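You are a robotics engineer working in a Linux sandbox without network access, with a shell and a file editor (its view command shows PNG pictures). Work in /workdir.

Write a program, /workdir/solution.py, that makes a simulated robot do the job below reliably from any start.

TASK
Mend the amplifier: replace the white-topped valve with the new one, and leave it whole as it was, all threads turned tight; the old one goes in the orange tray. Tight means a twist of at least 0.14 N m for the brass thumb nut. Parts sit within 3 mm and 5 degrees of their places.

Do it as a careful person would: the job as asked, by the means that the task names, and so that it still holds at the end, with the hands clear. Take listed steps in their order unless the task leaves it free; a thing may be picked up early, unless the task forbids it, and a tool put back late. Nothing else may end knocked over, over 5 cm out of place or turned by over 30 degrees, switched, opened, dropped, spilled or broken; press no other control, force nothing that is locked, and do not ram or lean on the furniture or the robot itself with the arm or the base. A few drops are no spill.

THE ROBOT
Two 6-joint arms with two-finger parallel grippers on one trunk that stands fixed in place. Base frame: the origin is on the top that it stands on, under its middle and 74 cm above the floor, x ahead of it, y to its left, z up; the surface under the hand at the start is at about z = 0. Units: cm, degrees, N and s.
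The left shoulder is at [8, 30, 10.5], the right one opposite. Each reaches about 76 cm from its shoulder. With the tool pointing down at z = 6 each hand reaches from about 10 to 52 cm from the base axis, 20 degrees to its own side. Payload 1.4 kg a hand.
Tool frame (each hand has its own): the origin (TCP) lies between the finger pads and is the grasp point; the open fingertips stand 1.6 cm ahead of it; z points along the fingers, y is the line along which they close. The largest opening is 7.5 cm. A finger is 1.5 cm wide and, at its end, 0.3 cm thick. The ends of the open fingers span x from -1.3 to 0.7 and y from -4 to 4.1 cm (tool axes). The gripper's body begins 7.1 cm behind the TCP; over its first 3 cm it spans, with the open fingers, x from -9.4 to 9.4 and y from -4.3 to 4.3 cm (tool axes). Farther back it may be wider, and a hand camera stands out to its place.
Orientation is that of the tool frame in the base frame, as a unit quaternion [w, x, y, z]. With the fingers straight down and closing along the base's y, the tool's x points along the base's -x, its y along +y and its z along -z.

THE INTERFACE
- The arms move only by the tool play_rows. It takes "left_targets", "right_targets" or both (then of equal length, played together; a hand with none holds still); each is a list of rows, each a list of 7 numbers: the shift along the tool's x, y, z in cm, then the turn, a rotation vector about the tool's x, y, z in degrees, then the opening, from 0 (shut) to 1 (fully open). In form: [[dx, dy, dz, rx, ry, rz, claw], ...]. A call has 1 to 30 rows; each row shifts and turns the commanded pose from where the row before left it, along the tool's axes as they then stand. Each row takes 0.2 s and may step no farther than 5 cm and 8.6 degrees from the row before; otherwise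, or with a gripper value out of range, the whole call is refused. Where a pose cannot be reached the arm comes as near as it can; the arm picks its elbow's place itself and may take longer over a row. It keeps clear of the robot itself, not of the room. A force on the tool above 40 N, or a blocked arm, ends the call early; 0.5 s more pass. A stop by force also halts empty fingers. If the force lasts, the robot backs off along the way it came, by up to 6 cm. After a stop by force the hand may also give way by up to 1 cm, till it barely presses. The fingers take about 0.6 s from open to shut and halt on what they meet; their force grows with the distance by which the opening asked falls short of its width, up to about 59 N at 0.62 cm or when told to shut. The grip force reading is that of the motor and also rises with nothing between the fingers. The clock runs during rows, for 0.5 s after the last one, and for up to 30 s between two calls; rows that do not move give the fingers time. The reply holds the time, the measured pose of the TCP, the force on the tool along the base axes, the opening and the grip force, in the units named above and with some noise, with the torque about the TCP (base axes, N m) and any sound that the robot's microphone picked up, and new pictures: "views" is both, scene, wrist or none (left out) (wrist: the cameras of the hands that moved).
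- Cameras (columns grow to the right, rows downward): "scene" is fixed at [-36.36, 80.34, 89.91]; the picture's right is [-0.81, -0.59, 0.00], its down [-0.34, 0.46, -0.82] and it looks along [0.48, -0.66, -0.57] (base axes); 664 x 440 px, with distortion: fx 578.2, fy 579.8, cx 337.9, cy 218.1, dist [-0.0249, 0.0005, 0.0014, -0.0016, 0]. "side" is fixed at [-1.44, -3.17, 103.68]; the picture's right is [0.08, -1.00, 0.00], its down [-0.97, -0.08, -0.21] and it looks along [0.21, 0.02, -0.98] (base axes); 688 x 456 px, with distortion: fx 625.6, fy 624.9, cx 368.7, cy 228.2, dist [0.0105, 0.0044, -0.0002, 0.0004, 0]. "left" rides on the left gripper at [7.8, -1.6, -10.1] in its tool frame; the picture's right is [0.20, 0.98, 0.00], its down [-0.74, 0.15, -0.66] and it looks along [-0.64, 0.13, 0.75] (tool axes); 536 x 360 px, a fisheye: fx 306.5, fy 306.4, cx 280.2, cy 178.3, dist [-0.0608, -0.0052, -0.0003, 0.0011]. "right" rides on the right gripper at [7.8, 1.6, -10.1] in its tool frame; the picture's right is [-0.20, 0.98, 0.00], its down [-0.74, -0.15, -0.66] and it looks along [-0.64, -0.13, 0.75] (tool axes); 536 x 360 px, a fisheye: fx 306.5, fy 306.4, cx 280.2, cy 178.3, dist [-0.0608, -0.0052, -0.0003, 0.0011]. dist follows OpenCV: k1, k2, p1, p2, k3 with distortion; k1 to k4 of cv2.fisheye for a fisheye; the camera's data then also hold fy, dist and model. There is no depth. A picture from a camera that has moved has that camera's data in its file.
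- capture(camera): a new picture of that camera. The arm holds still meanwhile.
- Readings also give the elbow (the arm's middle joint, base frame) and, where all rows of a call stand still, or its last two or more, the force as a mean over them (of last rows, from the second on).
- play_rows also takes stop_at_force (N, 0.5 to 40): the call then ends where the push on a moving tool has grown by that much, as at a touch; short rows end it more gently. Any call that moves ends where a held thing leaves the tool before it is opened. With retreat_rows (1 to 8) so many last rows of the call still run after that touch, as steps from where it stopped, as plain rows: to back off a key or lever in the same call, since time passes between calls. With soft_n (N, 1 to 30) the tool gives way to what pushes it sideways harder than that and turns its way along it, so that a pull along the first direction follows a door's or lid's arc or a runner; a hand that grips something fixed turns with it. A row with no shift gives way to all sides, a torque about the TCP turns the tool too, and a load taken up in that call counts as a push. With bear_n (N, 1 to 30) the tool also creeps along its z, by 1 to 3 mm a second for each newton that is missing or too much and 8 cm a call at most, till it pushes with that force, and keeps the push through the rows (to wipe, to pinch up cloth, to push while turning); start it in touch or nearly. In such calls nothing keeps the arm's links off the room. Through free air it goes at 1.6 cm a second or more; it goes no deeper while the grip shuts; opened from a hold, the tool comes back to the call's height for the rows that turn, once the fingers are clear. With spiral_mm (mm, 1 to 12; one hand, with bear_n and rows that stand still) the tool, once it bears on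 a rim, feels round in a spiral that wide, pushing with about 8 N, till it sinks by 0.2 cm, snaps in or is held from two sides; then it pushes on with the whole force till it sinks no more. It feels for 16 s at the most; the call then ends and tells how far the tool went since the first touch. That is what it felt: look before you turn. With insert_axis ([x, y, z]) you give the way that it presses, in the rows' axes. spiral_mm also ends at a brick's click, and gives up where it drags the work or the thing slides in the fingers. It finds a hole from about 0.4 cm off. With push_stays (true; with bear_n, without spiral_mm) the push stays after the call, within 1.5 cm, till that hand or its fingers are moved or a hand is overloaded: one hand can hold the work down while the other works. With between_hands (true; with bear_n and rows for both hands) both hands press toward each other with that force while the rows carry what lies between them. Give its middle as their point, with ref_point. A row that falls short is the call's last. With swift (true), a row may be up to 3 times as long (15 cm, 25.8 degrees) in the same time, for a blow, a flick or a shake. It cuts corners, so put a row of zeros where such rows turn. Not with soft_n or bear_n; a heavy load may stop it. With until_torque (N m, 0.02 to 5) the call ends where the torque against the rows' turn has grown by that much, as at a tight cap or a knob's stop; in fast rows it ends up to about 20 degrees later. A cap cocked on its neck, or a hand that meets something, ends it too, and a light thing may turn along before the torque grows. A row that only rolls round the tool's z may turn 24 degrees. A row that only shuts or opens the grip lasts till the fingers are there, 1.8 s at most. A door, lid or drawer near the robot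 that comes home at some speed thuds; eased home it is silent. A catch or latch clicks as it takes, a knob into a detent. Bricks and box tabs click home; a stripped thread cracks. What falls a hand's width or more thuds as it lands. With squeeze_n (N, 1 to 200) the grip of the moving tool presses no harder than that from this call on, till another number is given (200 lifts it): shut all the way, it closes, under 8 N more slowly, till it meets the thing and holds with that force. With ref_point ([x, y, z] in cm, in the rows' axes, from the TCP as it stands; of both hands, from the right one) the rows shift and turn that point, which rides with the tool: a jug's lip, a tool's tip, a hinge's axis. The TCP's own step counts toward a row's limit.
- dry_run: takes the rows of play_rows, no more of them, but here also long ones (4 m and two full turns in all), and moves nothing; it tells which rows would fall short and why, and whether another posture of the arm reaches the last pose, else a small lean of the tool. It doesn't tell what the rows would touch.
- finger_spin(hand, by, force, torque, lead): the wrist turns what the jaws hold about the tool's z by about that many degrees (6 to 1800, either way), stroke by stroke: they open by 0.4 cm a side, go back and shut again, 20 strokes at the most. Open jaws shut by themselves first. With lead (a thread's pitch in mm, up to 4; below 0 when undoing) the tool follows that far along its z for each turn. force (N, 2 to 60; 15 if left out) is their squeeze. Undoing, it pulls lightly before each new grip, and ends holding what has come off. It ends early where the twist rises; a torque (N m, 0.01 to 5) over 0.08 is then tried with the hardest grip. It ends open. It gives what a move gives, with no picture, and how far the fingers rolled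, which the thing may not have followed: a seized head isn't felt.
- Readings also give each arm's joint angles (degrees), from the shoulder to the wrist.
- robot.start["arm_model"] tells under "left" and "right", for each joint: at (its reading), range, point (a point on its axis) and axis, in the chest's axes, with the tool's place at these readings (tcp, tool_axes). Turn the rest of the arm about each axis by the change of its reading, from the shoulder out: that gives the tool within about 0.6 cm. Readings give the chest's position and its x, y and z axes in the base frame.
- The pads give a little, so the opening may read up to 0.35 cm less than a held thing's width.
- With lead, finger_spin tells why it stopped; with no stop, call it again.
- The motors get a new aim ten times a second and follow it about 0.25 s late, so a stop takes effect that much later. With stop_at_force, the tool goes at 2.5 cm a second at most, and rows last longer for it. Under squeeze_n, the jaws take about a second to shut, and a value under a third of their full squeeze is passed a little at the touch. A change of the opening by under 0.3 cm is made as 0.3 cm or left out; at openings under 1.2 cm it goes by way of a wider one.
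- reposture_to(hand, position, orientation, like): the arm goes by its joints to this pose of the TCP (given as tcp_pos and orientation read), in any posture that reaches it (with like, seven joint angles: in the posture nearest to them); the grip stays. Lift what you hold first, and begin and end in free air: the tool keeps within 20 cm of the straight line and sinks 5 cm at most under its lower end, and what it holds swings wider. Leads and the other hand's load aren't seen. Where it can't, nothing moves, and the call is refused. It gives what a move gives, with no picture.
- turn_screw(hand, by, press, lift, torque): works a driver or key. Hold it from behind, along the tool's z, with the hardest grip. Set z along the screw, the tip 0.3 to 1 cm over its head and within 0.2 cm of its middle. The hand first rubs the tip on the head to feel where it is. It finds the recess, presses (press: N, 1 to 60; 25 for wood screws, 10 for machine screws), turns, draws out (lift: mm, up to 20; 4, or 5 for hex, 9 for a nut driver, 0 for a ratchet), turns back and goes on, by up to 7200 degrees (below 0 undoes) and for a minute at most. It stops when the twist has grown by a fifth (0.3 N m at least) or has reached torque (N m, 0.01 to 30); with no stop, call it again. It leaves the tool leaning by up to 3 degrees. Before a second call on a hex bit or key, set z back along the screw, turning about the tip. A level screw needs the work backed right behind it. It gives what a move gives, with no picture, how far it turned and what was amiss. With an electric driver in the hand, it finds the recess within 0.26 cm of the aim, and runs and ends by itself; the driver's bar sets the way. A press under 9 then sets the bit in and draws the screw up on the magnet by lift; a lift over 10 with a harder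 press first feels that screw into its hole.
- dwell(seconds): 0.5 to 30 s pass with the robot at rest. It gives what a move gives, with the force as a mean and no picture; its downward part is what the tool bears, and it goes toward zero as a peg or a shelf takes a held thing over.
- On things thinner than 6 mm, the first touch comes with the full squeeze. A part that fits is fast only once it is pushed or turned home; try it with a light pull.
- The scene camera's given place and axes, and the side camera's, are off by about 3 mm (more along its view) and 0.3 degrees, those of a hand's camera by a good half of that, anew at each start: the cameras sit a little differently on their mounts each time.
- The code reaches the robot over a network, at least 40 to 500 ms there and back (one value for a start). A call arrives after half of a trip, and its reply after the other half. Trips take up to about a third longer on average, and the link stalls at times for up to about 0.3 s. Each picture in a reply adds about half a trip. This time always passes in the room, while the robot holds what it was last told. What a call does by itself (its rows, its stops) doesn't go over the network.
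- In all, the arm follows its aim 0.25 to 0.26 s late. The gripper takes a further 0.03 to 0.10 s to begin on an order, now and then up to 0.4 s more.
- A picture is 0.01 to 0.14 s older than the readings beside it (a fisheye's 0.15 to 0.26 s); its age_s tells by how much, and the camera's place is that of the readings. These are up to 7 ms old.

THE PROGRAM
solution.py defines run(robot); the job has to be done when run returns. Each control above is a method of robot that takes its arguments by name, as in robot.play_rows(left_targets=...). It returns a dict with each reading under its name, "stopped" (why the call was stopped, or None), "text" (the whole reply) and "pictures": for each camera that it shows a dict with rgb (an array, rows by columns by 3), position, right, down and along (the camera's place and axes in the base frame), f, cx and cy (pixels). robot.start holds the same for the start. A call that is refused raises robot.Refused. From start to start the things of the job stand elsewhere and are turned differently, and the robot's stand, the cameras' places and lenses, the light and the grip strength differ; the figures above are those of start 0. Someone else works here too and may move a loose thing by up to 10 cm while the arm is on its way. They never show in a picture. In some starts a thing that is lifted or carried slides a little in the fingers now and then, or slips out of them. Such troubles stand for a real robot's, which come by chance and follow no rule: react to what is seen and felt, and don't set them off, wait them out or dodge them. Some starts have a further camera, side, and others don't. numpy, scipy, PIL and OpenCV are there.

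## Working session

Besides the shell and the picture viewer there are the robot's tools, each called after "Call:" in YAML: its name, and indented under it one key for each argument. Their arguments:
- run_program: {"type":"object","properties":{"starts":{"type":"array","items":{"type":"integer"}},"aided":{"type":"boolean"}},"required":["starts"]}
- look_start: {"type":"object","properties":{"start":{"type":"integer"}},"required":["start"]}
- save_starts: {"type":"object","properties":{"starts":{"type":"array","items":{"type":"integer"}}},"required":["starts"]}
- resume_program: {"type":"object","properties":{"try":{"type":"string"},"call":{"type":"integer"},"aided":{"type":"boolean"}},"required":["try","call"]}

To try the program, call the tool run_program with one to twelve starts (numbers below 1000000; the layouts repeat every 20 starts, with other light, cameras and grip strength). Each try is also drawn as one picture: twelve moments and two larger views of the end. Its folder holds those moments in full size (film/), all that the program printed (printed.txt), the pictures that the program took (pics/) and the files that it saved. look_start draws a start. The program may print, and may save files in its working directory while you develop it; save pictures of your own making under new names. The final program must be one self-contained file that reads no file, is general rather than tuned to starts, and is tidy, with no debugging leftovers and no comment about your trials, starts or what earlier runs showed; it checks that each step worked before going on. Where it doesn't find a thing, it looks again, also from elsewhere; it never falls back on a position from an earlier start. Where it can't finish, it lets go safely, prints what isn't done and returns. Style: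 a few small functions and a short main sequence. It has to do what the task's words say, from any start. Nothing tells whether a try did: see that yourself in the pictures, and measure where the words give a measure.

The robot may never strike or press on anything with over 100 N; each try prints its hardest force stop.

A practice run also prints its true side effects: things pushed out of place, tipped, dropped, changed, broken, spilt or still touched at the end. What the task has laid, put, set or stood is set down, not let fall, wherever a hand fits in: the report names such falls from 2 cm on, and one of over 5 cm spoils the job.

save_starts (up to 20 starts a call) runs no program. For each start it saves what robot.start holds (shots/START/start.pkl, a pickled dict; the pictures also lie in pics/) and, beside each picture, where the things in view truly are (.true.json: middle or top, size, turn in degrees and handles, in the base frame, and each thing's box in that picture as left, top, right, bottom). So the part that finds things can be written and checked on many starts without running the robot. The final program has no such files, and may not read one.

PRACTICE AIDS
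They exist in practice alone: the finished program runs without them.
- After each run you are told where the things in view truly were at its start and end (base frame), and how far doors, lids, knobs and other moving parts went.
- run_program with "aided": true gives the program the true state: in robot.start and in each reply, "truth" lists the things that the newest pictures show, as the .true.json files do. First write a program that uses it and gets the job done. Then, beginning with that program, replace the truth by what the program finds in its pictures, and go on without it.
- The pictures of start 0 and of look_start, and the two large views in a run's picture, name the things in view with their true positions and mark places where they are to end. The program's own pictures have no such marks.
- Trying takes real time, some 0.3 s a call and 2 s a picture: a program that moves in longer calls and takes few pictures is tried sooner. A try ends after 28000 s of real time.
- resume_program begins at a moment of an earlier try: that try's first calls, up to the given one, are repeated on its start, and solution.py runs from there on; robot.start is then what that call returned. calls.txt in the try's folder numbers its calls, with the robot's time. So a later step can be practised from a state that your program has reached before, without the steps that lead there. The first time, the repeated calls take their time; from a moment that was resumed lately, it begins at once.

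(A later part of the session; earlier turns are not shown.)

```bash
cd /workdir; cat src/g_world.py src/i_handle.py
```

```text
# ---------------------------------------------------------------- the room

PAD = np.array([-0.2, 0.0, 1.0])
AROUND = np.arange(0, 360, 15)
NUT_GRIP = np.array([0.0, 0.0, 0.95])
FLAT = np.array([1.0, 1.0, 0.0, 0.0, 0.0, 8.0])
ASKEW = np.array([1.0, 1.0, 1.0, 8.0, 8.0, 8.0])
IN_SOCKET = np.array([0.0, 0.0, 0.0, 0.2, 0.2, 0.0])
IN_FINGERS = np.array([0.025, 0.01, 0.06, 0.3, 1.0, 0.7])


def grips_at(point, yaws, tilts):
    """Tool poses from above with the pads at a point, the camera towards each yaw and lowered by each tilt."""
    return np.array([pose(point, UP * yaw) @ upside_down(0) @ pose(r=(0, -tilt, 0)) @ pose(-PAD)
                     for tilt in tilts for yaw in yaws])


def upside_down(height):
    return pose(UP * height, (180, 0, 0))


def lying(radius, middle):
    """The pose of a round thing on its side."""
    return pose(UP * radius, (0, 90, 0)) @ pose(UP * -middle)


def guard_traits():
    grips = np.vstack([grips_at((x, 0, abs(tilt) / 100 - 0.7), (0, 180), [tilt])
                       for x in (0, -6, 6) for tilt in range(-30, 31, 5)])
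    return dict(rests=[pose(UP * GUARD_DEPTH), upside_down(0)],
                width=5.2, squeeze=50, lift=3.3, ends=[(x, 0, 0) for x in STUDS],
                grips=np.vstack([grips, upside_down(-GUARD_DEPTH) @ grips]),
                balls=np.array([(x, y, -0.7, 0.7) for x in np.linspace(-10.5, 10.5, 15) for y in (-2, 2)]))


def nut_traits():
    return dict(rests=[pose(), upside_down(NUT_HEIGHT)] + [turned(angle) @ lying(1.03, 0.8) for angle in AROUND[::3]],
                width=2.1, squeeze=25, lift=1.9, ends=[UP * 0], round=True, tight=True,
                grips=np.vstack([grips_at(UP * z, AROUND, range(-180, 180, 9)) for z in (0.35, 0.95, 1.15)]),
                balls=np.array([(0, 0, 0.75, 1.1)]))


def valve_traits():
    across = [grips_at(UP * z, AROUND, sign * np.arange(60, 140, 15)) @ pose(UP * depth)
              for z in (2.2, 3, 5.2, 7.3) for sign in (-1, 1) for depth in (0, 0.3)]
    return dict(rests=[turned(angle) @ lying(1.47, 5.2) for angle in (0, 180)],
                width=2.9, squeeze=25, lift=3.6, ends=[UP * 0], keyed=True,
                grips=np.vstack([grips_at(UP * 7.3, AROUND, range(4, 47, 6)), *across]),
                balls=np.array([(0, 0, 0.9, 1)] + [(0, 0, z, 1.5) for z in (2.4, 3.8, 5.2, 6.7, 8.1)]))


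class World:
    """The robot, its last reading and what is known of the things around it.

    A thing has `rests`, the poses in which it can lie on the table. One that is handled also has a `seat` on the amplifier,
    the `ends` at which it is fitted, `grips`, its `width` between the fingers, their `squeeze`, the `lift` that frees it
    and `balls` that fill it.
    """

    def __init__(self, robot):
        self.robot, self.reading, self.belief = robot, dict(robot.start), Belief()
        self.things, self.rng = [], np.random.default_rng(0)
        self.amplifier = self.add("amplifier", amplifier_solids(),
                                  rests=[turned(angle) @ pose((0, -3.2, 0)) for angle in (0, -25, 25, 180)])
        self.tray = self.add("tray", tray_solids(), rests=[turned(angle) for angle in (0, 60, 120)])
        self.holder = self.add("valve holder", holder_solids(), rests=[pose()], round=True)
        self.guard = self.add("guard", guard_solids(), seat=pose(UP * GUARD_Z), **guard_traits())
        nut, valve = nut_traits(), valve_traits()
        self.nuts = [self.add("thumb nut", nut_solids(), seat=pose((x, 0, GUARD_Z)), **nut) for x in STUDS]
        self.valves = [self.add("valve", valve_solids("glass"), seat=pose((x, 0, SEAT_Z), UP * -90), **valve) for x in SOCKETS]
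        self.new, self.old = self.add("new valve", valve_solids("getter"), **valve), None
        self.arms = [Arm(self, "left"), Arm(self, "right")]
        self.hands = [arm.hand for arm in self.arms]
        self.cameras = [Thing(name, [], self.belief) for name in ("scene", "side") if name in robot.start["pictures"]]
        for camera in self.cameras:
            camera.put(camera_pose(robot.start["pictures"][camera.name]), [0.3, 0.3, 0.6, 0.33, 0.33, 0.33])
        self.heights = np.full(GRID[::2, ::2, 0].shape, TALLEST)
        self.clutter = np.full((1, 1, 1), 50.0)

    def add(self, name, solids, **traits):
        self.things.append(Thing(name, solids, self.belief, **traits))
        return self.things[-1]

    def call(self, control, **arguments):
        reply = getattr(self.robot, control)(**arguments)
        self.reading.update(reply)
        for arm in self.arms:
            arm.update()
        self.trace(control, arguments, reply)  # DEV
        for arm in self.arms:
            arm.check_hold()
        return reply

    def other(self, arm):
        return self.arms[arm is self.arms[0]]

    def placed(self):
        lost = [thing for thing in self.things if thing.local is None]
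        return [thing for thing in self.things if thing not in lost and thing.parent not in lost]

    def scene(self):
        return self.placed() + self.hands

    def assembly(self):
        return [thing for thing in self.placed() if self.amplifier in (thing, thing.parent)]

    def view(self, camera, picture=None):
        picture = picture or self.call("capture", camera=camera.name)["pictures"][camera.name]
        balls = [arm.limbs() if camera is arm.camera else arm.filled()[20:] for arm in self.arms]
        return View(picture, camera, np.vstack([MAST, *balls]) * [1, 1, 1, 0.9])

    def needed(self, thing):
        """The share of its outline that a thing has to show: less if it is held, more for the guard's like holes."""
        return 0.25 if thing.parent in self.arms else 0.72 if thing is self.guard and not thing.parent else 0.42

    def match(self, view, things):
        """Fit things to a view. Returns those that it shows, with the share of outline found; others change nothing."""
        things, saved = list(dict.fromkeys(things)), self.belief.save()
        while things:
            shares, lengths = np.transpose(fit(view, things, self.scene(), self.belief))
            self.note(view, things, shares, lengths)  # DEV
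            surplus = shares + (lengths < 10) - [self.needed(thing) for thing in things]
            if surplus.min() > 0:
                view.eye = view.camera.pose()
                return {thing: share for thing, share, length in zip(things, shares, lengths) if length >= 10}
            self.belief.restore(saved)
            things.pop(surplus.argmin())
        return {}

    def doubt(self, thing, much):
        """Allow for a thing having slid in the fingers or on the table, or leaning in its socket."""
        if thing.keyed and thing.parent is self.amplifier:
            thing.loosen(IN_SOCKET * much)
        if thing.parent in self.arms:
            thing.loosen(IN_FINGERS * much, thing.parent.tool() @ pose(PAD))
        else:
            (thing.parent or thing).loosen(FLAT * 0.04 * much, pose(thing.middle()))

    def confirm(self, arm, thing):
        """Look at a thing again, together with the amplifier. Returns all that was seen."""
        view, trials = self.view(arm.camera), []
        for loose in {self.amplifier, self.guard} & set(self.assembly()):
            loose.loosen(FLAT * 0.015)
        saved = self.belief.save()
        for much in (0.3, 9):
            self.belief.restore(saved)
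            self.doubt(thing, much)
            seen = self.match(view, self.assembly() + [thing])
            trials.append((seen.get(thing, 0) - 0.015 * much, seen, self.belief.save()))
            if trials[0][0] > 0.85:
                break
        _, seen, saved = max(trials, key=lambda trial: trial[0])
        self.belief.restore(saved)
        if thing not in seen:
            raise Failed(f"the {thing.name} is not where it was")
        return seen

    def chart(self, views):
        """Map all that is neither bare table nor a known thing as clutter."""
        for view in views:
            self.heights = carve(self.heights, view)
        self.heights[self.distance(GRID[::2, ::2] + UP * 1.5, clutter=False) < 1.5] = 0
        free = np.arange(45) >= ndimage.grey_opening(self.heights, 2)[..., None]
        self.clutter = ndimage.distance_transform_edt(free) - 0.5

    def avoid(self, points):
        """Map the table under these points as clutter, though no view has shown any there."""
        self.heights = np.maximum(self.heights, 6 * (norm(GRID[::2, ::2, None, :2] - points[:, :2]).min(-1) < 2))
        self.chart([])

    def distance(self, points, ignore=(), clutter=True):
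        """How far points are from the things and the clutter."""
        flat = points.reshape(-1, 3)
        least = ndimage.map_coordinates(self.clutter, (flat - GRID[0, 0]).T, order=1, mode="nearest") + 50 * (not clutter)
        for thing in self.placed():
            if thing not in ignore:
                local = apply(inv(thing.pose()), flat)
                close = np.flatnonzero(np.einsum("ij,ij->i", local, local) < (norm(thing.corners()).max() + 7) ** 2)
                for solid in (s for s in thing.solids if s.hard and len(close)):
                    near = close[norm(local[close] - solid.centre) < solid.radius + 7]
                    least[near] = np.minimum(least[near], solid.distance(local[near]))
        return least.reshape(points.shape[:-1])


# ---------------------------------------------------------------- handling things

GAP, PUSH = 1.4, 2.6
SLOPES = (0, 10, 20, 28, 34)


def comfort(margin):
    """A score for clearances: room counts only up to a comfortable amount, and none rules a choice out."""
    return np.where(margin > 0, -2 * np.exp(-np.maximum(margin, 0)), -np.inf)


def best(scores):
    return np.unravel_index(np.argmax(scores), np.shape(scores))


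def room_round(world, thing, places):
    """The gap between a thing at these poses and everything else."""
    return (world.distance(apply(places, thing.balls[:, :3]), [thing]) - thing.balls[:, 3]).min(-1)


def rate(arm, thing, T):
    """Scores for tool poses at which a thing is taken or put down from above."""
    margin = arm.margin(raised(T, 0.6 * (thing is arm.held)), thing.width + GAP, [thing])
    fine = margin > 0
    score = comfort(margin)
    score[fine] += comfort(arm.margin(raised(T[fine], thing.lift), thing.width + GAP, [thing])) / 2
    score[fine] -= norm((arm.solve(T[fine]) - REST) / [500, 500, 500, 900, 300, 500])
    return score


def grip_scores(arm, thing, grips):
    """The grips with which this arm could hold the thing now, and their scores."""
    if thing.parent in arm.world.arms:
        grip = inv(thing.relative())
        alike = (norm(rotvec(grips @ inv(grip))) < 25) & (norm((grips - grip)[:, :3, 3]) < 1.8)
        return grip[None], np.array([0 if thing is arm.held and alike.any() else -np.inf])
    T, off_centre = thing.pose() @ grips, norm(apply(grips, [PAD])[:, 0, :2])
    scores = rate(arm, thing, T) - 3 * abs(T[:, 2, 1]) + off_centre * (2 if thing.keyed else -1)
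    if thing.parent:
        scores += -40 * arm.side_force(T) ** 2 if thing.keyed else steep(None, grips)
    else:
        sight = np.linspace((T @ arm.camera.relative())[:, :3, 3], T[:, :3, 3] + T[:, :3, 2], 12)
        scores += 5 * np.minimum(arm.world.distance(sight, [thing], clutter=False).min(0) - 0.5, 0)
    return grips, scores


def plan_direct(arm, thing, goals, grips, liking):
    """(score, arm, grip, goal) for the best way in which one arm brings the thing to one of the goals."""
    grips, scores = grip_scores(arm, thing, grips)
    ranked = np.argsort(-scores)[:max(1, np.isfinite(scores).sum())]
    usable = np.r_[ranked[:30], ranked[30::len(ranked) // 50 + 1]]
    grips = grips[usable]
    scores = scores[usable] + rate(arm, thing, goals[:, None] @ grips) + liking(goals[:, None], grips)
    goal, grip = best(scores)
    return scores[goal, grip], arm, grips[grip], goals[goal]


def plan_handover(giver, thing, goals, grips, liking):
    """(score, giver, its grip, the thing's pose where the hands meet, the other hand's grip)."""
    world, taker, width = giver.world, giver.world.other(giver), thing.width + GAP
    firsts, first_scores = grip_scores(giver, thing, thing.grips)
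    second_scores = (rate(taker, thing, goals[:, None] @ grips) + liking(goals[:, None], grips)).max(0)
    a, b = np.argsort(-first_scores)[:80], np.argsort(-second_scores)[:60]
    mine, theirs = giver.bulk(width), taker.bulk(width)
    apart = gaps(apply(firsts[a, None], mine[:, :3]), mine[:, 3], apply(grips[None, b], theirs[:, :3]), theirs[:, 3])
    pairs = first_scores[a, None] + second_scores[b] + comfort(apart - 1.3)
    meetings = random_poses(world.rng, 4000, (12, -22, 7), (42, 22, 32))
    filled = apply(meetings, thing.balls[:, :3])
    meetings = meetings[(np.minimum(world.distance(filled, [thing]), filled[..., 2]) - thing.balls[:, 3]).min(1) > 3]
    plans = [(-np.inf,)]
    for i, j in zip(*np.unravel_index(np.argsort(-pairs, None)[:min(40, np.isfinite(pairs).sum())], pairs.shape)):
        first, second = meetings @ firsts[a[i]], meetings[:, None] @ [grips[b[j]], raised(grips[b[j]], 4.5)]
        room = np.minimum(giver.chain.room(giver.solve(first)), taker.chain.room(taker.solve(second)).min(1))
        for k in sorted(np.flatnonzero(room > 6), key=lambda k: first[k, 2, 3] - min(room[k], 14))[:8]:
            giving, taking = giver.limbs(giver.solve(first[k])), taker.limbs(taker.solve(second[k, 0]))
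            margin = min(giver.margin(first[k] @ [pose(), pose(UP * -4)], width, [thing], taking).min(),
                         taker.margin(second[k], width, [thing], giving).min())
            score = pairs[i, j] + comfort(margin - 1.5) - first[k, 2, 3] / 50
            plans.append((score, giver, firsts[a[i]], meetings[k], grips[b[j]]))
    return max(plans, key=lambda plan: plan[0])


def clamp(arm, thing, squeeze):
    """Shut the fingers on a thing and check its width."""
    if abs(arm.jaws(0, squeeze) - thing.width + 0.15) > 0.4:
        arm.jaws(thing.width + GAP)
        raise Failed(f"the fingers missed the {thing.name}")


def reach(arm, thing, grip, way):
    """Put the open fingers round a thing, coming from this far away (a vector) and looking at it twice."""
    arm.opening = thing.width + GAP
    arm.travel(arm.solve(pose(way) @ thing.pose() @ grip))
    arm.world.confirm(arm, thing)
    arm.settle(pose(way) @ thing.pose() @ grip, within=0.3)
    arm.settle(pose(way * 0.1) @ thing.pose() @ grip, within=0.3)
    arm.world.confirm(arm, thing)
    arm.settle(thing.pose() @ grip, within=0.13)


def take(arm, thing):
    clamp(arm, thing, thing.squeeze)
    thing.move_to(arm, [0.12, 0.12, 0.12, 1.5, 1.5, 2])
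    arm.held = thing


def let_go(arm):
    thing, arm.held = arm.held, None
    thing.move_to(None, [0.2, 0.2, 0.2, 3, 3, 3])
    arm.jaws(thing.width + GAP)


def holding(arm, T):
    """The tool pose that brings the held thing to a pose."""
    return T @ inv(arm.held.relative())


def pull_out(arm):
    """Pull the held valve straight up, ever harder, until it is out of its socket."""
    start = arm.tool()
    for height in np.arange(0.8, 7, 0.4):
        arm.run_rows(arm.solve(np.array([raised(start, height - 0.2), raised(start, height)])))
        P("pull %.1f" % height, arm.tool()[:3, 3] - start[:3, 3], rotvec(inv(start) @ arm.tool()), arm.read("force"))  # DEV
        if arm.tool()[2, 3] > start[2, 3] + PIN_LENGTH:
            return


def pick(arm, thing, grip):
    world, plugged = arm.world, thing.keyed and thing.parent
    world.other(arm).travel(REST)
    reach(arm, thing, grip, UP * thing.lift)
    take(arm, thing)
    above = raised(arm.tool(), thing.lift)
    if plugged:
        pull_out(arm)
    arm.slide(above, 0.4)
    world.confirm(arm, thing)


def hand_over(giver, thing, meeting, grip):
    taker = giver.world.other(giver)
    taker.travel(REST)
    giver.travel(giver.solve(holding(giver, meeting)))
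    giver.world.confirm(giver, thing)
    reach(taker, thing, grip, thing.pose()[:3, 2] * 4.5)
    take(taker, thing)
    giver.held = None
    giver.jaws(thing.width + GAP)
    giver.slide(giver.tool() @ pose(UP * -4))
    giver.travel(REST)
    giver.world.confirm(taker, thing)


def plan_push(world, thing, way):
    """(score, arm, tool poses) for pushing a thing a little in a level direction, with the tips of the shut fingers."""
    place, corners = pose(way * PUSH) @ thing.pose(), apply(thing.pose(), thing.corners())
    grips = np.array([place, raised(place, thing.lift)])[:, None] @ thing.grips
    access = max(arm.margin(grips, thing.width + GAP, [thing]).min(0).max() for arm in world.arms)
    been_there = norm((place - thing.last)[:3, 3]) < PUSH
    gain = comfort(room_round(world, thing, place) + 0.2) + 2 * (access - been_there) - norm(place[:3, 3] - (28, 0, 0)) / 10
    edge = thing.middle() + way * np.min((corners - thing.middle()) @ way)
    tips = np.repeat(random_poses(world.rng, 20000, (-2, 0, 0), (0.8, 0, 0))[:, None], 4, 1)
    tips[:, 2:, 0, 3], tips[:, ::3, 2, 3] = PUSH, 3
    paths = pose([*edge[:2], corners[:, 2].max() - 0.5], UP * heading(way)) @ tips[tips[:, 0, 2, 2] < -0.7] @ pose(UP * -1.5)
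    scores = [comfort(arm.margin(paths, 0, [thing]).min(1)) + 5 * np.minimum(arm.margin(paths[:, 1], 0), 0.4)
              for arm in world.arms]
    side, k = best(scores)
    return scores[side][k] + 4 * gain, world.arms[side], paths[k]


def nudge(world, thing):
    """Push a thing that lies too close to others to be gripped towards the open."""
    along = heading(thing.pose()[:3, 2 if abs(thing.pose()[2, 2]) < 0.7 else 0])
    ways = [turned(along + yaw)[:3, 0] for yaw in (0, 90, 180, 270)]
    score, arm, path = max((plan_push(world, thing, way) for way in ways), key=lambda plan: plan[0])
    P("nudge", thing.name, arm.side, score, path[1:3, :3, 3].ravel(), "tilt %.0f" % (180 - lean(path[0])), thing.middle())  # DEV
    if np.isfinite(score):
        world.other(arm).travel(REST)
        arm.jaws(0, 25)
        arm.travel(arm.solve(path[0]))
        for T in path:
            arm.settle(T, within=0.3, tries=2)


def bring(world, thing, goals, grips, liking, may_turn=True):
    """Get a thing into a hand with one of these grips, so that it can go to one of the goals. Returns arm and goal."""
    for _ in range(6):
        if may_turn and thing is world.new and not thing.parent and not find_roll(world, thing):
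            park(world, thing, thing.middle())
            continue
        plans = [plan_direct(arm, thing, goals, grips, liking) for arm in world.arms]
        score, arm, grip, goal = max(plans, key=lambda plan: plan[0])
        P("direct", thing.name, "%.2f" % score, arm.side, grip[:3, 3], "tilt %.0f" % (180 - lean(grip)), goal[:3, 3], "lean %.0f" % lean(goal))  # DEV
        if np.isfinite(score) and arm.held:
            return arm, goal
        if np.isfinite(score):
            pick(arm, thing, grip)
            continue
        plans = [plan_handover(arm, thing, goals, grips, liking) for arm in world.arms if may_turn and not thing.round]
        score, *plan = max(plans, key=lambda plan: plan[0], default=[score])
        P("handover", score, plan and (plan[0].side, "tilt %.0f cam %.1f" % (180 - lean(plan[1]), plan[1][2, 0]), plan[2][:3, 3], plan[2][:3, 2], "tilt %.0f yaw %.0f" % (180 - lean(plan[3]), heading(plan[3][:3, 0]))))  # DEV
        if np.isfinite(score) and plan[0].held:
            hand_over(plan[0], thing, *plan[2:])
        elif np.isfinite(score):
            pick(plan[0], thing, plan[1])
        elif may_turn:
            park(world, thing, goals[0, :3, 3])
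        else:
            break
    size_up(world, goals[0, :3, 3] if thing.parent in world.arms else thing.middle())
    if not thing.parent and not any(np.isfinite(grip_scores(arm, thing, thing.grips)[1]).any() for arm in world.arms):
        nudge(world, thing)
    raise Failed(f"no way to bring the {thing.name} to its place")


def set_down(arm, place):
    thing = arm.held
    try:
        arm.settle(holding(arm, raised(place, 0.6)), within=0.2, tries=4)
    except Failed:
        arm.world.avoid(apply(place, thing.balls[:, :3]))
        raise
    arm.slide(holding(arm, raised(place, -0.1)), 0.25)
    let_go(arm)
    arm.slide(raised(arm.tool(), thing.lift))


def carry(arm, place):
    """Carry the held thing to above a pose."""
    arm.world.other(arm).travel(REST)
    arm.travel(arm.solve(holding(arm, raised(place, arm.held.lift))))
    return arm.world.confirm(arm, arm.held)


def laid(thing, T, floor=0.0):
    """A pose moved up or down until the thing just touches a floor."""
    return raised(T, floor - apply(T, thing.corners())[:, 2].min())


def can_be_righted(world, nut, places):
    """Whether a nut that lies on its side at these poses can be taken from its top, so that it can be stood up."""
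    yaws = angle_about(UP, np.eye(3)[0], places[:, :3, 2])
    T = np.array([grips_at([*place[:2, 3], 1], [yaw], [42]) for place, yaw in zip(places, yaws)])
    return np.any([arm.margin(T, nut.width + GAP, [nut]) > 0.2 for arm in world.arms], 0) & (abs(places[:, 2:3, 2]) < 0.7)


def park(world, thing, near):
    """Lay a thing on a free piece of the table near a point, well clear of tall things and if possible the right way up."""
    def liking(places, grips):
        spots, up = places[..., :3, 3], places[..., 2, 2]
        beside, above = room_round(world, thing, places), world.distance(spots + UP * 24)
        room = np.minimum(beside, 7) + np.minimum(above, 19) + np.minimum(spots[..., 0], 25) / 2
        settled = -abs(up) if thing.keyed else up - abs(up) * norm(places[..., :2, 2])
        righted = thing.round and can_be_righted(world, thing, places[:, 0])
        return room / 5 - norm((spots - near)[..., :2]) / 30 + 7 * settled + 2.5 * righted

    def somewhere(rest):
        tipped = turned(rng.uniform(0, 360)) @ pose(r=(0, -rng.choice(slopes), 0))
        return laid(thing, pose(rng.uniform((12, -40, 0), (45, 40, 0))) @ tipped @ rest @ turned(rng.choice(rolls)))

    rng = world.rng
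    slopes, rolls = ([0], [0]) if thing is world.guard else (SLOPES if thing.keyed else SLOPES[:3], AROUND)
    places = np.array([somewhere(thing.rests[k % 2 * rng.integers(len(thing.rests))]) for k in range(4000)])
    arm, place = bring(world, thing, places[room_round(world, thing, places) > 1.5][:700], thing.grips, liking, may_turn=False)
    carry(arm, place)
    set_down(arm, place)
    if place[2, 2] < 0.999 or not recognise(world, [world.view(arm.camera)], thing, [place]):
        locate(world, thing)


def line_up(arm, seat, within=0.07):
    """Bring the held thing to a pose on the amplifier, as the camera sees both."""
    world, thing = arm.world, arm.held
    for _ in range(4):
        arm.settle(holding(arm, world.amplifier.pose() @ seat), thing.relative()[:3, 3], within * 0.8, 8)
        error = misfit(arm, thing, seat)
        if norm(error[:3, 3] * [1, 1, 0.4]) < within and norm(rotvec(error)) < 1:
            break


def misfit(arm, thing, seat):
    """The pose of a thing, seen anew, in the frame of its seat on the amplifier."""
    if not set(arm.world.confirm(arm, thing)) & set(arm.world.assembly()):
        raise Failed("the amplifier is not where it was")
    error = inv(arm.world.amplifier.pose() @ seat) @ thing.pose()
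    P("   misfit", error[:3, 3], rotvec(error), arm.read("force"))  # DEV
    return error


def lower_onto(arm, seat, rim, enough):
    """Lower the held thing onto its seat until it is below the height `enough`; off its mark it stops at `rim`.

    A thing that will not go in is laid down, so that it is taken afresh.
    """
    world, thing = arm.world, arm.held
    carry(arm, world.amplifier.pose() @ seat)
    for attempt in range(9):
        aside = pose(turned(137.5 * attempt)[:3, 0] * 0.07 * np.sqrt(max(0, attempt - 1)))
        line_up(arm, aside @ raised(seat, rim + 0.3))
        arm.slide(holding(arm, world.amplifier.pose() @ aside @ raised(seat, rim - 0.9)), 0.15)
        height = apply(misfit(arm, thing, seat), thing.ends)[:, 2].max()
        P(" lowered", thing.name, attempt, round(height, 2))  # DEV
        if height < enough:
            return
        if thing.round or height > rim:
            sight = thing.middle() - arm.camera.pose()[:3, 3]
            thing.local = pose(sight @ arm.tool()[:3, :3] / sight[2] * (rim - height) * 0.7) @ thing.local
        arm.slide(raised(arm.tool(), 0.5), 0.25)
    arm.slide(holding(arm, world.amplifier.pose() @ raised(seat, thing.lift)))
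    park(world, thing, thing.middle())
    raise Failed(f"the {thing.name} does not go in")


def leave_seated(arm, seat):
    """Check that the held thing sits in its place on the amplifier, let go of it and see that it stays."""
    thing = arm.held
    if apply(misfit(arm, thing, seat), thing.ends)[:, 2].max() > 0.3:
        raise Failed(f"the {thing.name} does not sit in its place")
    let_go(arm)
    thing.put(seat, FLAT * 0.1, arm.world.amplifier)
    arm.slide(raised(arm.tool(), thing.lift))
    if norm(apply(misfit(arm, thing, seat), thing.ends) - thing.ends).max() > 0.25:
        raise Failed(f"the {thing.name} did not stay in its place")


def steep(goals, grips):
    """A liking for grips with the wrist right above the thing, so that pulling and pushing do not bend it."""
    off = norm(grips[:, 2, :3] - unit([-0.22, 0, -1]))
    return np.where(off < 0.33, -20 * off ** 2, -np.inf)
```

```bash
cd /workdir; cat src/j_nuts.py src/k_job.py src/f_colour.py
```

```text
# ---------------------------------------------------------------- the thumb nuts

PITCH, THREAD = 0.1, 0.6
TIGHT, IDLE_TWIST = 0.17, 0.09
STROKE_STEP = 8
UPRIGHT_GRIPS = grips_at(NUT_GRIP, AROUND, (9, 13, 17, 21, 26))


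def stroke_grips(arm, nut):
    """The longest reachable row of grips round a nut, counterclockwise, in the nut's frame."""
    grips = np.array([grips_at(NUT_GRIP, range(0, 360, STROKE_STEP), [tilt]) for tilt in range(0, 19, 3)])
    fine = arm.margin(nut.pose() @ grips, nut.width + GAP, [nut, arm.world.guard]) > 0.2
    runs = [(k, run) for k, row in enumerate(fine) for run, in ndimage.find_objects(ndimage.label(np.tile(row, 2))[0])]
    k, run = max(runs, key=lambda r: r[1].stop - r[1].start - r[0], default=(0, slice(0)))
    return np.vstack([grips[k], grips[k]])[run]


def come_to_nut(world, nut):
    """Put the open fingers of the arm that can turn a nut farthest round it. Returns the arm and its grip."""
    if max(len(stroke_grips(arm, nut)) for arm in world.arms) < 12:
        size_up(world, nut.middle())
    arm = max(world.arms, key=lambda arm: len(stroke_grips(arm, nut)) - norm(arm.chain.points[0] - nut.middle()) / 3)
    apart = norm(UPRIGHT_GRIPS[:, None, :2, 1] - stroke_grips(arm, nut)[:, :2, 1]).min(1, initial=2)
    scores = rate(arm, nut, laid(nut, nut.pose(), GUARD_Z + THREAD) @ UPRIGHT_GRIPS) - 20 * apart
    if scores.max() < -20:
        raise Failed("no hand can turn the thumb nut")
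    grip = UPRIGHT_GRIPS[best(scores + steep(None, UPRIGHT_GRIPS))]
    world.other(arm).travel(REST)
    reach(arm, nut, grip, UP * nut.lift)
    return arm, grip


def swing_to(arm, nut, grips, k):
    """Turn the open fingers round the nut to one of the grips, and measure how high the nut stands."""
    here = np.argmin(norm(rotvec(inv(arm.tool()) @ nut.pose() @ grips)))
    arm.jaws(nut.width + GAP)
    arm.run_rows(arm.solve(raised(nut.pose(), 0.1) @ grips[[*range(here, k, 2 if k > here else -2), k]]), swift=True)
    nut.loosen([0.01, 0.01, 0.1, 0, 0, 0])
    arm.world.confirm(arm, nut)
    arm.settle(nut.pose() @ grips[k], within=0.17)
    P("stroke", arm.side, len(grips), "h %.2f" % (nut.relative()[2, 3] - GUARD_Z), "t", arm.world.reading["time"])  # DEV
    return nut.relative()[2, 3] - GUARD_Z


def stroke(arm, nut, grips, way, squeeze):
    """Turn the nut through the grips, following its thread up (way = 1) or down (way = -1)."""
    clamp(arm, nut, squeeze)
    rise = way * PITCH * STROKE_STEP / 360
    arm.run_rows([arm.solve(raised(nut.pose(), rise * k) @ grips[k]) for k in range(1, len(grips))])


def return_to(arm, nut, grips, grip):
    swing_to(arm, nut, grips, np.argmin(norm(rotvec(inv(grip) @ grips))))
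    arm.settle(nut.pose() @ grip, within=0.13)


def comes_off(arm, nut):
    """Try to lift the nut off its stud; if it comes, the arm holds it."""
    place, start = nut.relative(), arm.tool()
    take(arm, nut)
    arm.slide(raised(start, 1.3), 0.3)
    if arm.tool()[2, 3] > start[2, 3] + 0.5:
        return True
    arm.slide(start)
    let_go(arm)
    nut.put(place, FLAT * 0.02, arm.world.amplifier)
    return False


def unscrew(world, nut):
    """Undo a nut stroke by stroke and lift it off its stud."""
    arm, grip = come_to_nut(world, nut)
    nut.tight, heights = False, []
    for _ in range(70):
        grips = stroke_grips(arm, nut)
        heights.append(swing_to(arm, nut, grips, 0))
        stroke(arm, nut, grips, 1, 40 if heights[-1] < 0.2 else nut.squeeze)
        if min(heights[-3:]) > THREAD - 0.13 or len(heights) % 8 == 0 and heights[-1] < heights[-6] + 0.1:
            return_to(arm, nut, grips, grip)
            if comes_off(arm, nut):
                arm.slide(raised(arm.tool(), 0.6))
                return world.confirm(arm, nut)
    raise Failed("the thumb nut does not come off")


def twist(arm, nut):
    """The torque (N m) with which a nut resists being screwed on, beyond the friction of the wrist."""
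    moment = arm.read("moment") + np.cross(arm.tool()[:3, 3] - nut.middle(), arm.read("force")) / 100
    return moment[2] - IDLE_TWIST


def is_tight(arm, nut, grip):
    """Turn the nut on in small steps with a hard grip, until it proves to be loose or tight."""
    clamp(arm, nut, 45)
    twists = []
    for angle in range(3, 43, 3):
        arm.run_rows([arm.solve(nut.pose() @ turned(-angle) @ grip)])
        twists.append(twist(arm, nut))
        if len(twists) > 3 and not TIGHT / 3 < np.mean(twists[-4:]) < TIGHT:
            break
    P("  twists", np.array(twists))  # DEV
    arm.run_rows([arm.solve(nut.pose() @ turned(-angle - 5) @ grip)])
    return np.mean(twists[-4:]) >= TIGHT


def tighten(world, nut):
    """Run a nut down with a light grip, then turn it tight."""
    arm, grip = come_to_nut(world, nut)
    for count in range(70):
        grips = stroke_grips(arm, nut)[::-1]
        if swing_to(arm, nut, grips, 0) < 0.17 + count / 400 and is_tight(arm, nut, grips[0]):
            nut.tight = True
            return_to(arm, nut, grips, grip)
            arm.slide(raised(arm.tool(), nut.lift + THREAD))
            return
        stroke(arm, nut, grips, -1, 16)
    raise Failed("the thumb nut does not get tight")


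# ---------------------------------------------------------------- the job

MISHAPS = Failed, ValueError, IndexError  # a search among no choices at all raises one of the last two


def take_off(world, thing):
    """Take a nut or the guard off the amplifier and lay it on the table."""
    if thing in world.nuts and thing.parent is world.amplifier:
        unscrew(world, thing)
    park(world, thing, thing.middle())


def pick_out_old_valve(world):
    """See which of the valves has the white top."""
    view = look_at(world, world.valves[1].middle(), 26, world.amplifier.pose()[:3, 1] * 0.5 - UP)
    if world.amplifier not in world.match(view, world.assembly()):
        raise Failed("the amplifier is not where it was")
    brightness = [np.median(view.probe(view.tones, apply(valve.pose(), rod(0.8, 7.6, 8.8)))[0][:, 0]) for valve in world.valves]
    P("tops", brightness)  # DEV
    if max(brightness) < np.median(brightness) + 0.1:
        raise Failed("no valve has a white top")
    world.old = world.valves[np.argmax(brightness)]
    for valve in world.valves:
        valve.solids = valve_solids("white" if valve is world.old else "getter")


def put_in_tray(world, valve):
    """Pull the old valve and lay it in the tray."""
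    def places():
        return world.tray.pose() @ [laid(valve, turned(yaw) @ pose(r=(0, -slope, 0)) @ valve.rests[0] @ turned(roll), TRAY_FLOOR)
                                    for yaw in (-110, -90, -70, 70, 90, 110) for slope in SLOPES for roll in AROUND]

    def liking(goals, grips):
        return -3 * goals[..., 2, 2]

    if valve.parent is not world.tray:
        arm, place = bring(world, valve, places(), valve.grips, liking)
        place = inv(world.tray.pose()) @ place
        carry(arm, world.tray.pose() @ place)
        world.tray.loosen(ASKEW * 0.2)
        world.confirm(arm, world.tray)
        set_down(arm, world.tray.pose() @ place)
        find_again(world, valve)
        if valve.parent is not world.tray:
            raise Failed("the old valve did not stay in the tray")


def plug_in(world, valve):
    """Set the new valve's pins in the free socket and push until it is home."""
    def liking(goals, grips):
        return steep(goals, grips) - abs(grips[:, 1, 0])

    seat = valve.seat = world.old.seat
    grips = grips_at(UP * 7.3, range(-45, 46, 15), (10, 16, 22, 28))
    arm, _ = bring(world, valve, world.amplifier.pose() @ [seat], grips, liking)
    lower_onto(arm, seat, PIN_LENGTH, PIN_LENGTH - 0.17)
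    for force in range(4, 34, 4):
        arm.press(holding(arm, world.amplifier.pose() @ seat), valve.relative()[:3, 3], -force)
        if misfit(arm, valve, seat)[2, 3] < 0.2:
            break
    arm.press(holding(arm, world.amplifier.pose() @ seat), valve.relative()[:3, 3], -force - 3)
    arm.press(arm.tool(), PAD, 0)
    leave_seated(arm, seat)


def put_guard_on(world, guard):
    seat = guard.seat
    arm, _ = bring(world, guard, world.amplifier.pose() @ [seat], guard.grips, steep)
    lower_onto(arm, seat, STUD_Z - GUARD_Z + 0.2, 1.1)
    arm.slide(holding(arm, world.amplifier.pose() @ raised(seat, -0.1)), 0.2)
    leave_seated(arm, seat)


def put_nut_on(world, nut):
    seat = raised(nut.seat, THREAD)
    if nut.parent is not world.amplifier:
        arm, goal = bring(world, nut, world.amplifier.pose() @ seat @ [turned(yaw) for yaw in AROUND], UPRIGHT_GRIPS, steep)
        seat = inv(world.amplifier.pose()) @ goal
        lower_onto(arm, seat, STUD_Z - GUARD_Z - THREAD, 0.25)
        leave_seated(arm, seat)
    tighten(world, nut)


def withdraw(world):
    """Get the hands clear after a mishap. A thing that is still between the fingers stays there."""
    for arm in sorted(world.arms, key=lambda arm: bool(arm.held)):
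        if not arm.held and not arm.opening:
            arm.jaws(min(OPEN, arm.read("gripper_width") + GAP))
        arm.retreat()


def find_again(world, thing):
    """Make sure of where a thing is: in a hand, on the amplifier, in the tray or on the table."""
    if thing is world.amplifier:
        find_amplifier(world)
    elif thing.parent in world.arms or thing.parent is world.amplifier and still_seated(world, thing):
        return
    elif thing is world.old and white_in_tray(world):
        thing.put(raised(turned(90), TRAY_FLOOR) @ thing.rests[0], parent=world.tray)
    else:
        locate(world, thing)


def check_places(world, suspects):
    """Look again for the suspects and for each thing through which the fixed cameras now see the table."""
    views = [world.view(camera) for camera in world.cameras]
    for thing in (thing for thing in world.placed() if not thing.parent):
        inner = apply(thing.pose(), [solid.centre for solid in thing.solids if solid.hard and solid.seen])
        if any(np.mean(np.prod(view.probe(bare_table(view), inner), 0)) > 0.3 for view in views):
            suspects = [thing, *suspects]
    for thing in world.things:
        if thing in suspects:
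            find_again(world, thing)


def persist(world, step, *things):
    """Do a step, and after a mishap do it again from where the things then are."""
    name = step.__name__.replace("_", " ")
    needed = {*things, world.tray} if step is put_in_tray else set(things)
    for attempt in range(8):
        P("=====", step.__name__, attempt, "t", world.reading["time"], "call", NCALL[0])  # DEV
        try:
            if attempt:
                withdraw(world)
            check_places(world, needed | {world.amplifier} if attempt else needed - set(world.placed()))
            return step(world, *things)
        except (*MISHAPS, world.robot.Refused) as error:
            P("MISHAP", error, [(f.name, f.lineno) for f in traceback.extract_tb(error.__traceback__)][1:])  # DEV
            print(f"Mishap at '{name}': {error}.")
    raise Failed(f"'{name}' does not succeed")


def mend(world):
    wake(world)
    persist(world, look_round)
    for thing in (*world.nuts, world.guard):
        persist(world, take_off, thing)
    persist(world, pick_out_old_valve)
    persist(world, put_in_tray, world.old)
    persist(world, plug_in, world.new)
    persist(world, put_guard_on, world.guard)
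    for nut in world.nuts:
        persist(world, put_nut_on, nut)


def stand_back(world):
    """Lay down whatever is still in a hand and draw both hands back."""
    for arm in world.arms:
        if arm.held:
            park(world, arm.held, arm.held.middle())
    withdraw(world)


def left_to_do(world):
    done = {"put the old valve in the tray": world.old and world.old.parent is world.tray,
            "plug in the new valve": world.new.parent is world.amplifier,
            "put the guard on": world.guard.parent is world.amplifier,
            "screw the thumb nuts tight": all(nut.tight for nut in world.nuts)}
    return [job for job in done if not done[job]]


def run(robot):
    world = World(robot)
    try:
        mend(world)
        print("The new valve is in, the guard is on, both nuts are tight and the old valve lies in the tray.")
    except (*MISHAPS, robot.Refused) as error:
        print(f"Stopped: {error}. Not done: {', '.join(left_to_do(world))}.")
    try:
        persist(world, stand_back)
    except Failed:
        print("Not done: draw the hands back.")
# ---------------------------------------------------------------- colours on the table

CELL, TALLEST = 0.5, 28
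GRID = np.stack(np.meshgrid(np.arange(-15, 70, CELL), np.arange(-65, 65, CELL), [0], indexing="ij"), -1)[:, :, 0]
WORKSPACE = (abs(GRID[..., 0] - 33) < 27) & (abs(GRID[..., 1]) < 48) & (norm(abs(GRID) - [3, 30, 0]) > 10)
TABLE = tones(COLOURS["table"])


def colour_cast(view):
    """How far the most common colour of the table's top is from the supposed one."""
    seen, inside = view.probe(view.tones, GRID)
    seen, cast = seen[inside & (abs(GRID[..., 0] - 20) < 25) & (abs(GRID[..., 1]) < 48)] - TABLE, np.zeros(3)
    for width in (0.12, 0.08, 0.05, 0.04, 0.03, 0.03):
        cast = np.average(seen, 0, np.exp(-0.5 * (norm((seen - cast) * [0.4, 1, 1]) / width) ** 2) + 1e-12)
    return cast.astype(np.float32)


def likeness(seen, colour):
    tone = tones(COLOURS[colour])
    off = norm((seen - tone) * [0.4 if colour in ("table", "metal") else 1, 1, 1])
    return np.exp(-0.5 * (off / (0.05 + 0.3 * norm(tone - TABLE))) ** 2)


def bare_table(view):
    off = cv2.GaussianBlur(view.tones, (0, 0), 1) - TABLE
    alike = (norm(off[..., 1:]) < 0.042) & (abs(off[..., 0] + 0.04) < 0.17)
    patches, _ = ndimage.label(ndimage.binary_opening(alike, iterations=2))
    return np.float32((patches > 0) & (np.bincount(patches.ravel()) > 1200)[patches])


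def carve(heights, view):
    """Lower the heights, one for each square cm, to where the view surely sees the bare table past them."""
    levels, border = np.arange(TALLEST)[:, None, None], max(2, int(1.5 * np.radians(view.camera.waver()) * view.focal[0]))
    P("  carve", view.camera.name, border)  # DEV
    bare, inside = view.probe(ndimage.minimum_filter(bare_table(view), 2 * border + 1), GRID[::2, ::2] + levels[..., None] * UP)
    return np.where(inside & (bare > 0.9), np.minimum(levels, heights), heights).min(0)


def depth_image(view, things):
    uv = np.mgrid[2:view.size[1]:4, 2:view.size[0]:4][::-1].transpose(1, 2, 0)
    depth = first_hits(view, things, uv.reshape(-1, 2))[1].reshape(uv.shape[:2])
    return cv2.resize(np.float32(depth), view.size, interpolation=cv2.INTER_NEAREST)


def top_view(thing):
    """For each colour the points at which it shows from above, when the thing lies on the table."""
    rest, eye = thing.rests[0], UP * 500
    corners = apply(rest, thing.corners())
    low, high = corners.min(0) - 1.2, corners.max(0) + 1.2
    step = norm(high - low) / 45
    ground = np.array([(x, y, 0) for x in np.arange(low[0], high[0], step) for y in np.arange(low[1], high[1], step)])
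    rays = unit(ground - eye)
    depths = np.array([solid.depth(apply(inv(rest), eye), rays @ rest[:3, :3]) for solid in thing.solids] + [norm(ground - eye)])
    colours = np.array([solid.colour for solid in thing.solids] + ["table"])[depths.argmin(0)]
    points = eye + rays * depths.min(0)[:, None]
    return {colour: points[colours == colour] for colour in sorted(set(colours) - {"glass", "hole", "bore", "ivory"})}


def colours_at(views, points):
    """What each view shows at points, whether it has a clear sight of them, and whether any sees the bare table past them."""
    seen, inside = map(np.array, zip(*[view.probe(view.layers, points) for view in views]))
    clear = inside & (seen[..., 3] > [norm(points - view.eye[:3, 3]) - 1 for view in views])
    return seen[..., :3], clear, (seen[..., 4] * inside).max(0)


def candidates(views, thing):
    """The places on the table (poses) where the views best show the colours of the thing."""
    layer = functools.cache(lambda z: colours_at(views, GRID + UP * z))

    def evidence(colour, z):
        seen, clear, bare = layer(z)
        alike = clear * likeness(seen, colour)
        return np.maximum(bare, alike.max(0)) if colour == "table" else (1 - bare) * alike.sum(0) / (clear.sum(0) + 0.4)

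    yaws, parts, edges = np.arange(0, 1 if thing.round else 360, 10), top_view(thing), (np.arange(-31, 31) + 0.5) * CELL
    score = np.float32([WORKSPACE] * len(yaws))
    for colour, points in parts.items():
        share, levels = np.zeros_like(score), np.round(points[:, 2] / 0.7) * 0.7
        for z in np.unique(levels):
            image = np.float32(evidence(colour, z))
            for k, yaw in enumerate(yaws):
                kernel = np.histogram2d(*apply(turned(yaw), points[levels == z])[:, :2].T, edges)[0]
                share[k] += cv2.filter2D(image, -1, kernel / len(points), borderType=cv2.BORDER_CONSTANT)
        score *= (0.05 + np.abs(share)) ** (1 / len(parts))
    peaks = np.argwhere((score > 0.28) & (score == ndimage.maximum_filter(score, (11, 11, 11), mode="wrap")))
    peaks = peaks[np.argsort(-score[tuple(peaks.T)])[:4]]
    P("candidates", thing.name, [(round(float(score[k, i, j]), 2), *GRID[i, j, :2].tolist(), int(yaws[k])) for k, i, j in peaks])  # DEV
    return [pose(GRID[i, j]) @ turned(yaws[k]) for k, i, j in peaks]


def perches(world, views):
    """The place on the amplifier (a list of one pose, or none) where the views best show the brass of a fallen nut."""
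    grid = itertools.product(np.arange(-11, 11.1, CELL), np.arange(-3.5, 10, CELL), (CHASSIS_Z, TRANSFORMER_Z, GUARD_Z))
    points = apply(world.amplifier.pose(), list(grid))
    points = points[abs(world.distance(points + UP, clutter=False) - 0.9) < 0.2]
    seen, clear, _ = colours_at(views, points + UP)
    score = np.sum(clear * likeness(seen, "brass"), 0) / (clear.sum(0) + 1)
    P("perch", "%.2f" % score.max(), points[score.argmax()])  # DEV
    return [pose(points[score.argmax()])] if score.max() > 0.25 else []


def bore_score(view, nut):
    """How nearly (0 to 1) the darkest spot on a nut lies at the nearer end of its bore."""
    C = inv(view.camera.pose()) @ nut.pose()
    end = NUT_HEIGHT * (inv(C)[2, 3] > 0)
    rings = (0.18, end), (0.4, end), (0.7, NUT_HEIGHT / 2)
    brightness = np.array([sample(view.tones, view.pixels(apply(C, lathe([ring]))))[:, 0] for ring in rings])
    return max(0, np.median(brightness[2]) - np.median(brightness[0])) / (np.median(brightness[2]) - brightness.min() + 0.01)


def roll_score(view, valve, scene):
    """How much the pins and the mark of a valve look as they do in the view."""
    uv = view.pixels(apply(inv(view.camera.pose()) @ valve.pose(), rod(1.6, 0, 3.4)))
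    uv = np.stack(np.meshgrid(*np.linspace(uv.min(0), uv.max(0), 60).T), -1).reshape(-1, 2).clip(0, view.size - 1)
    brightness, _, yellowness = sample(view.tones, uv).T
    colours = np.array([solid.colour if solid else "table" for solid in first_hits(view, scene, uv)[0]])
    pins = (yellowness[colours == "brass"] - 0.5) * 3
    mark = (brightness[colours == "ivory"] - np.average(brightness, weights=(colours == "brown") + 1e-6) - 0.17) * 3
    return pins.clip(-1, 1).sum() + mark.clip(-0.5, 0.5).sum()
```

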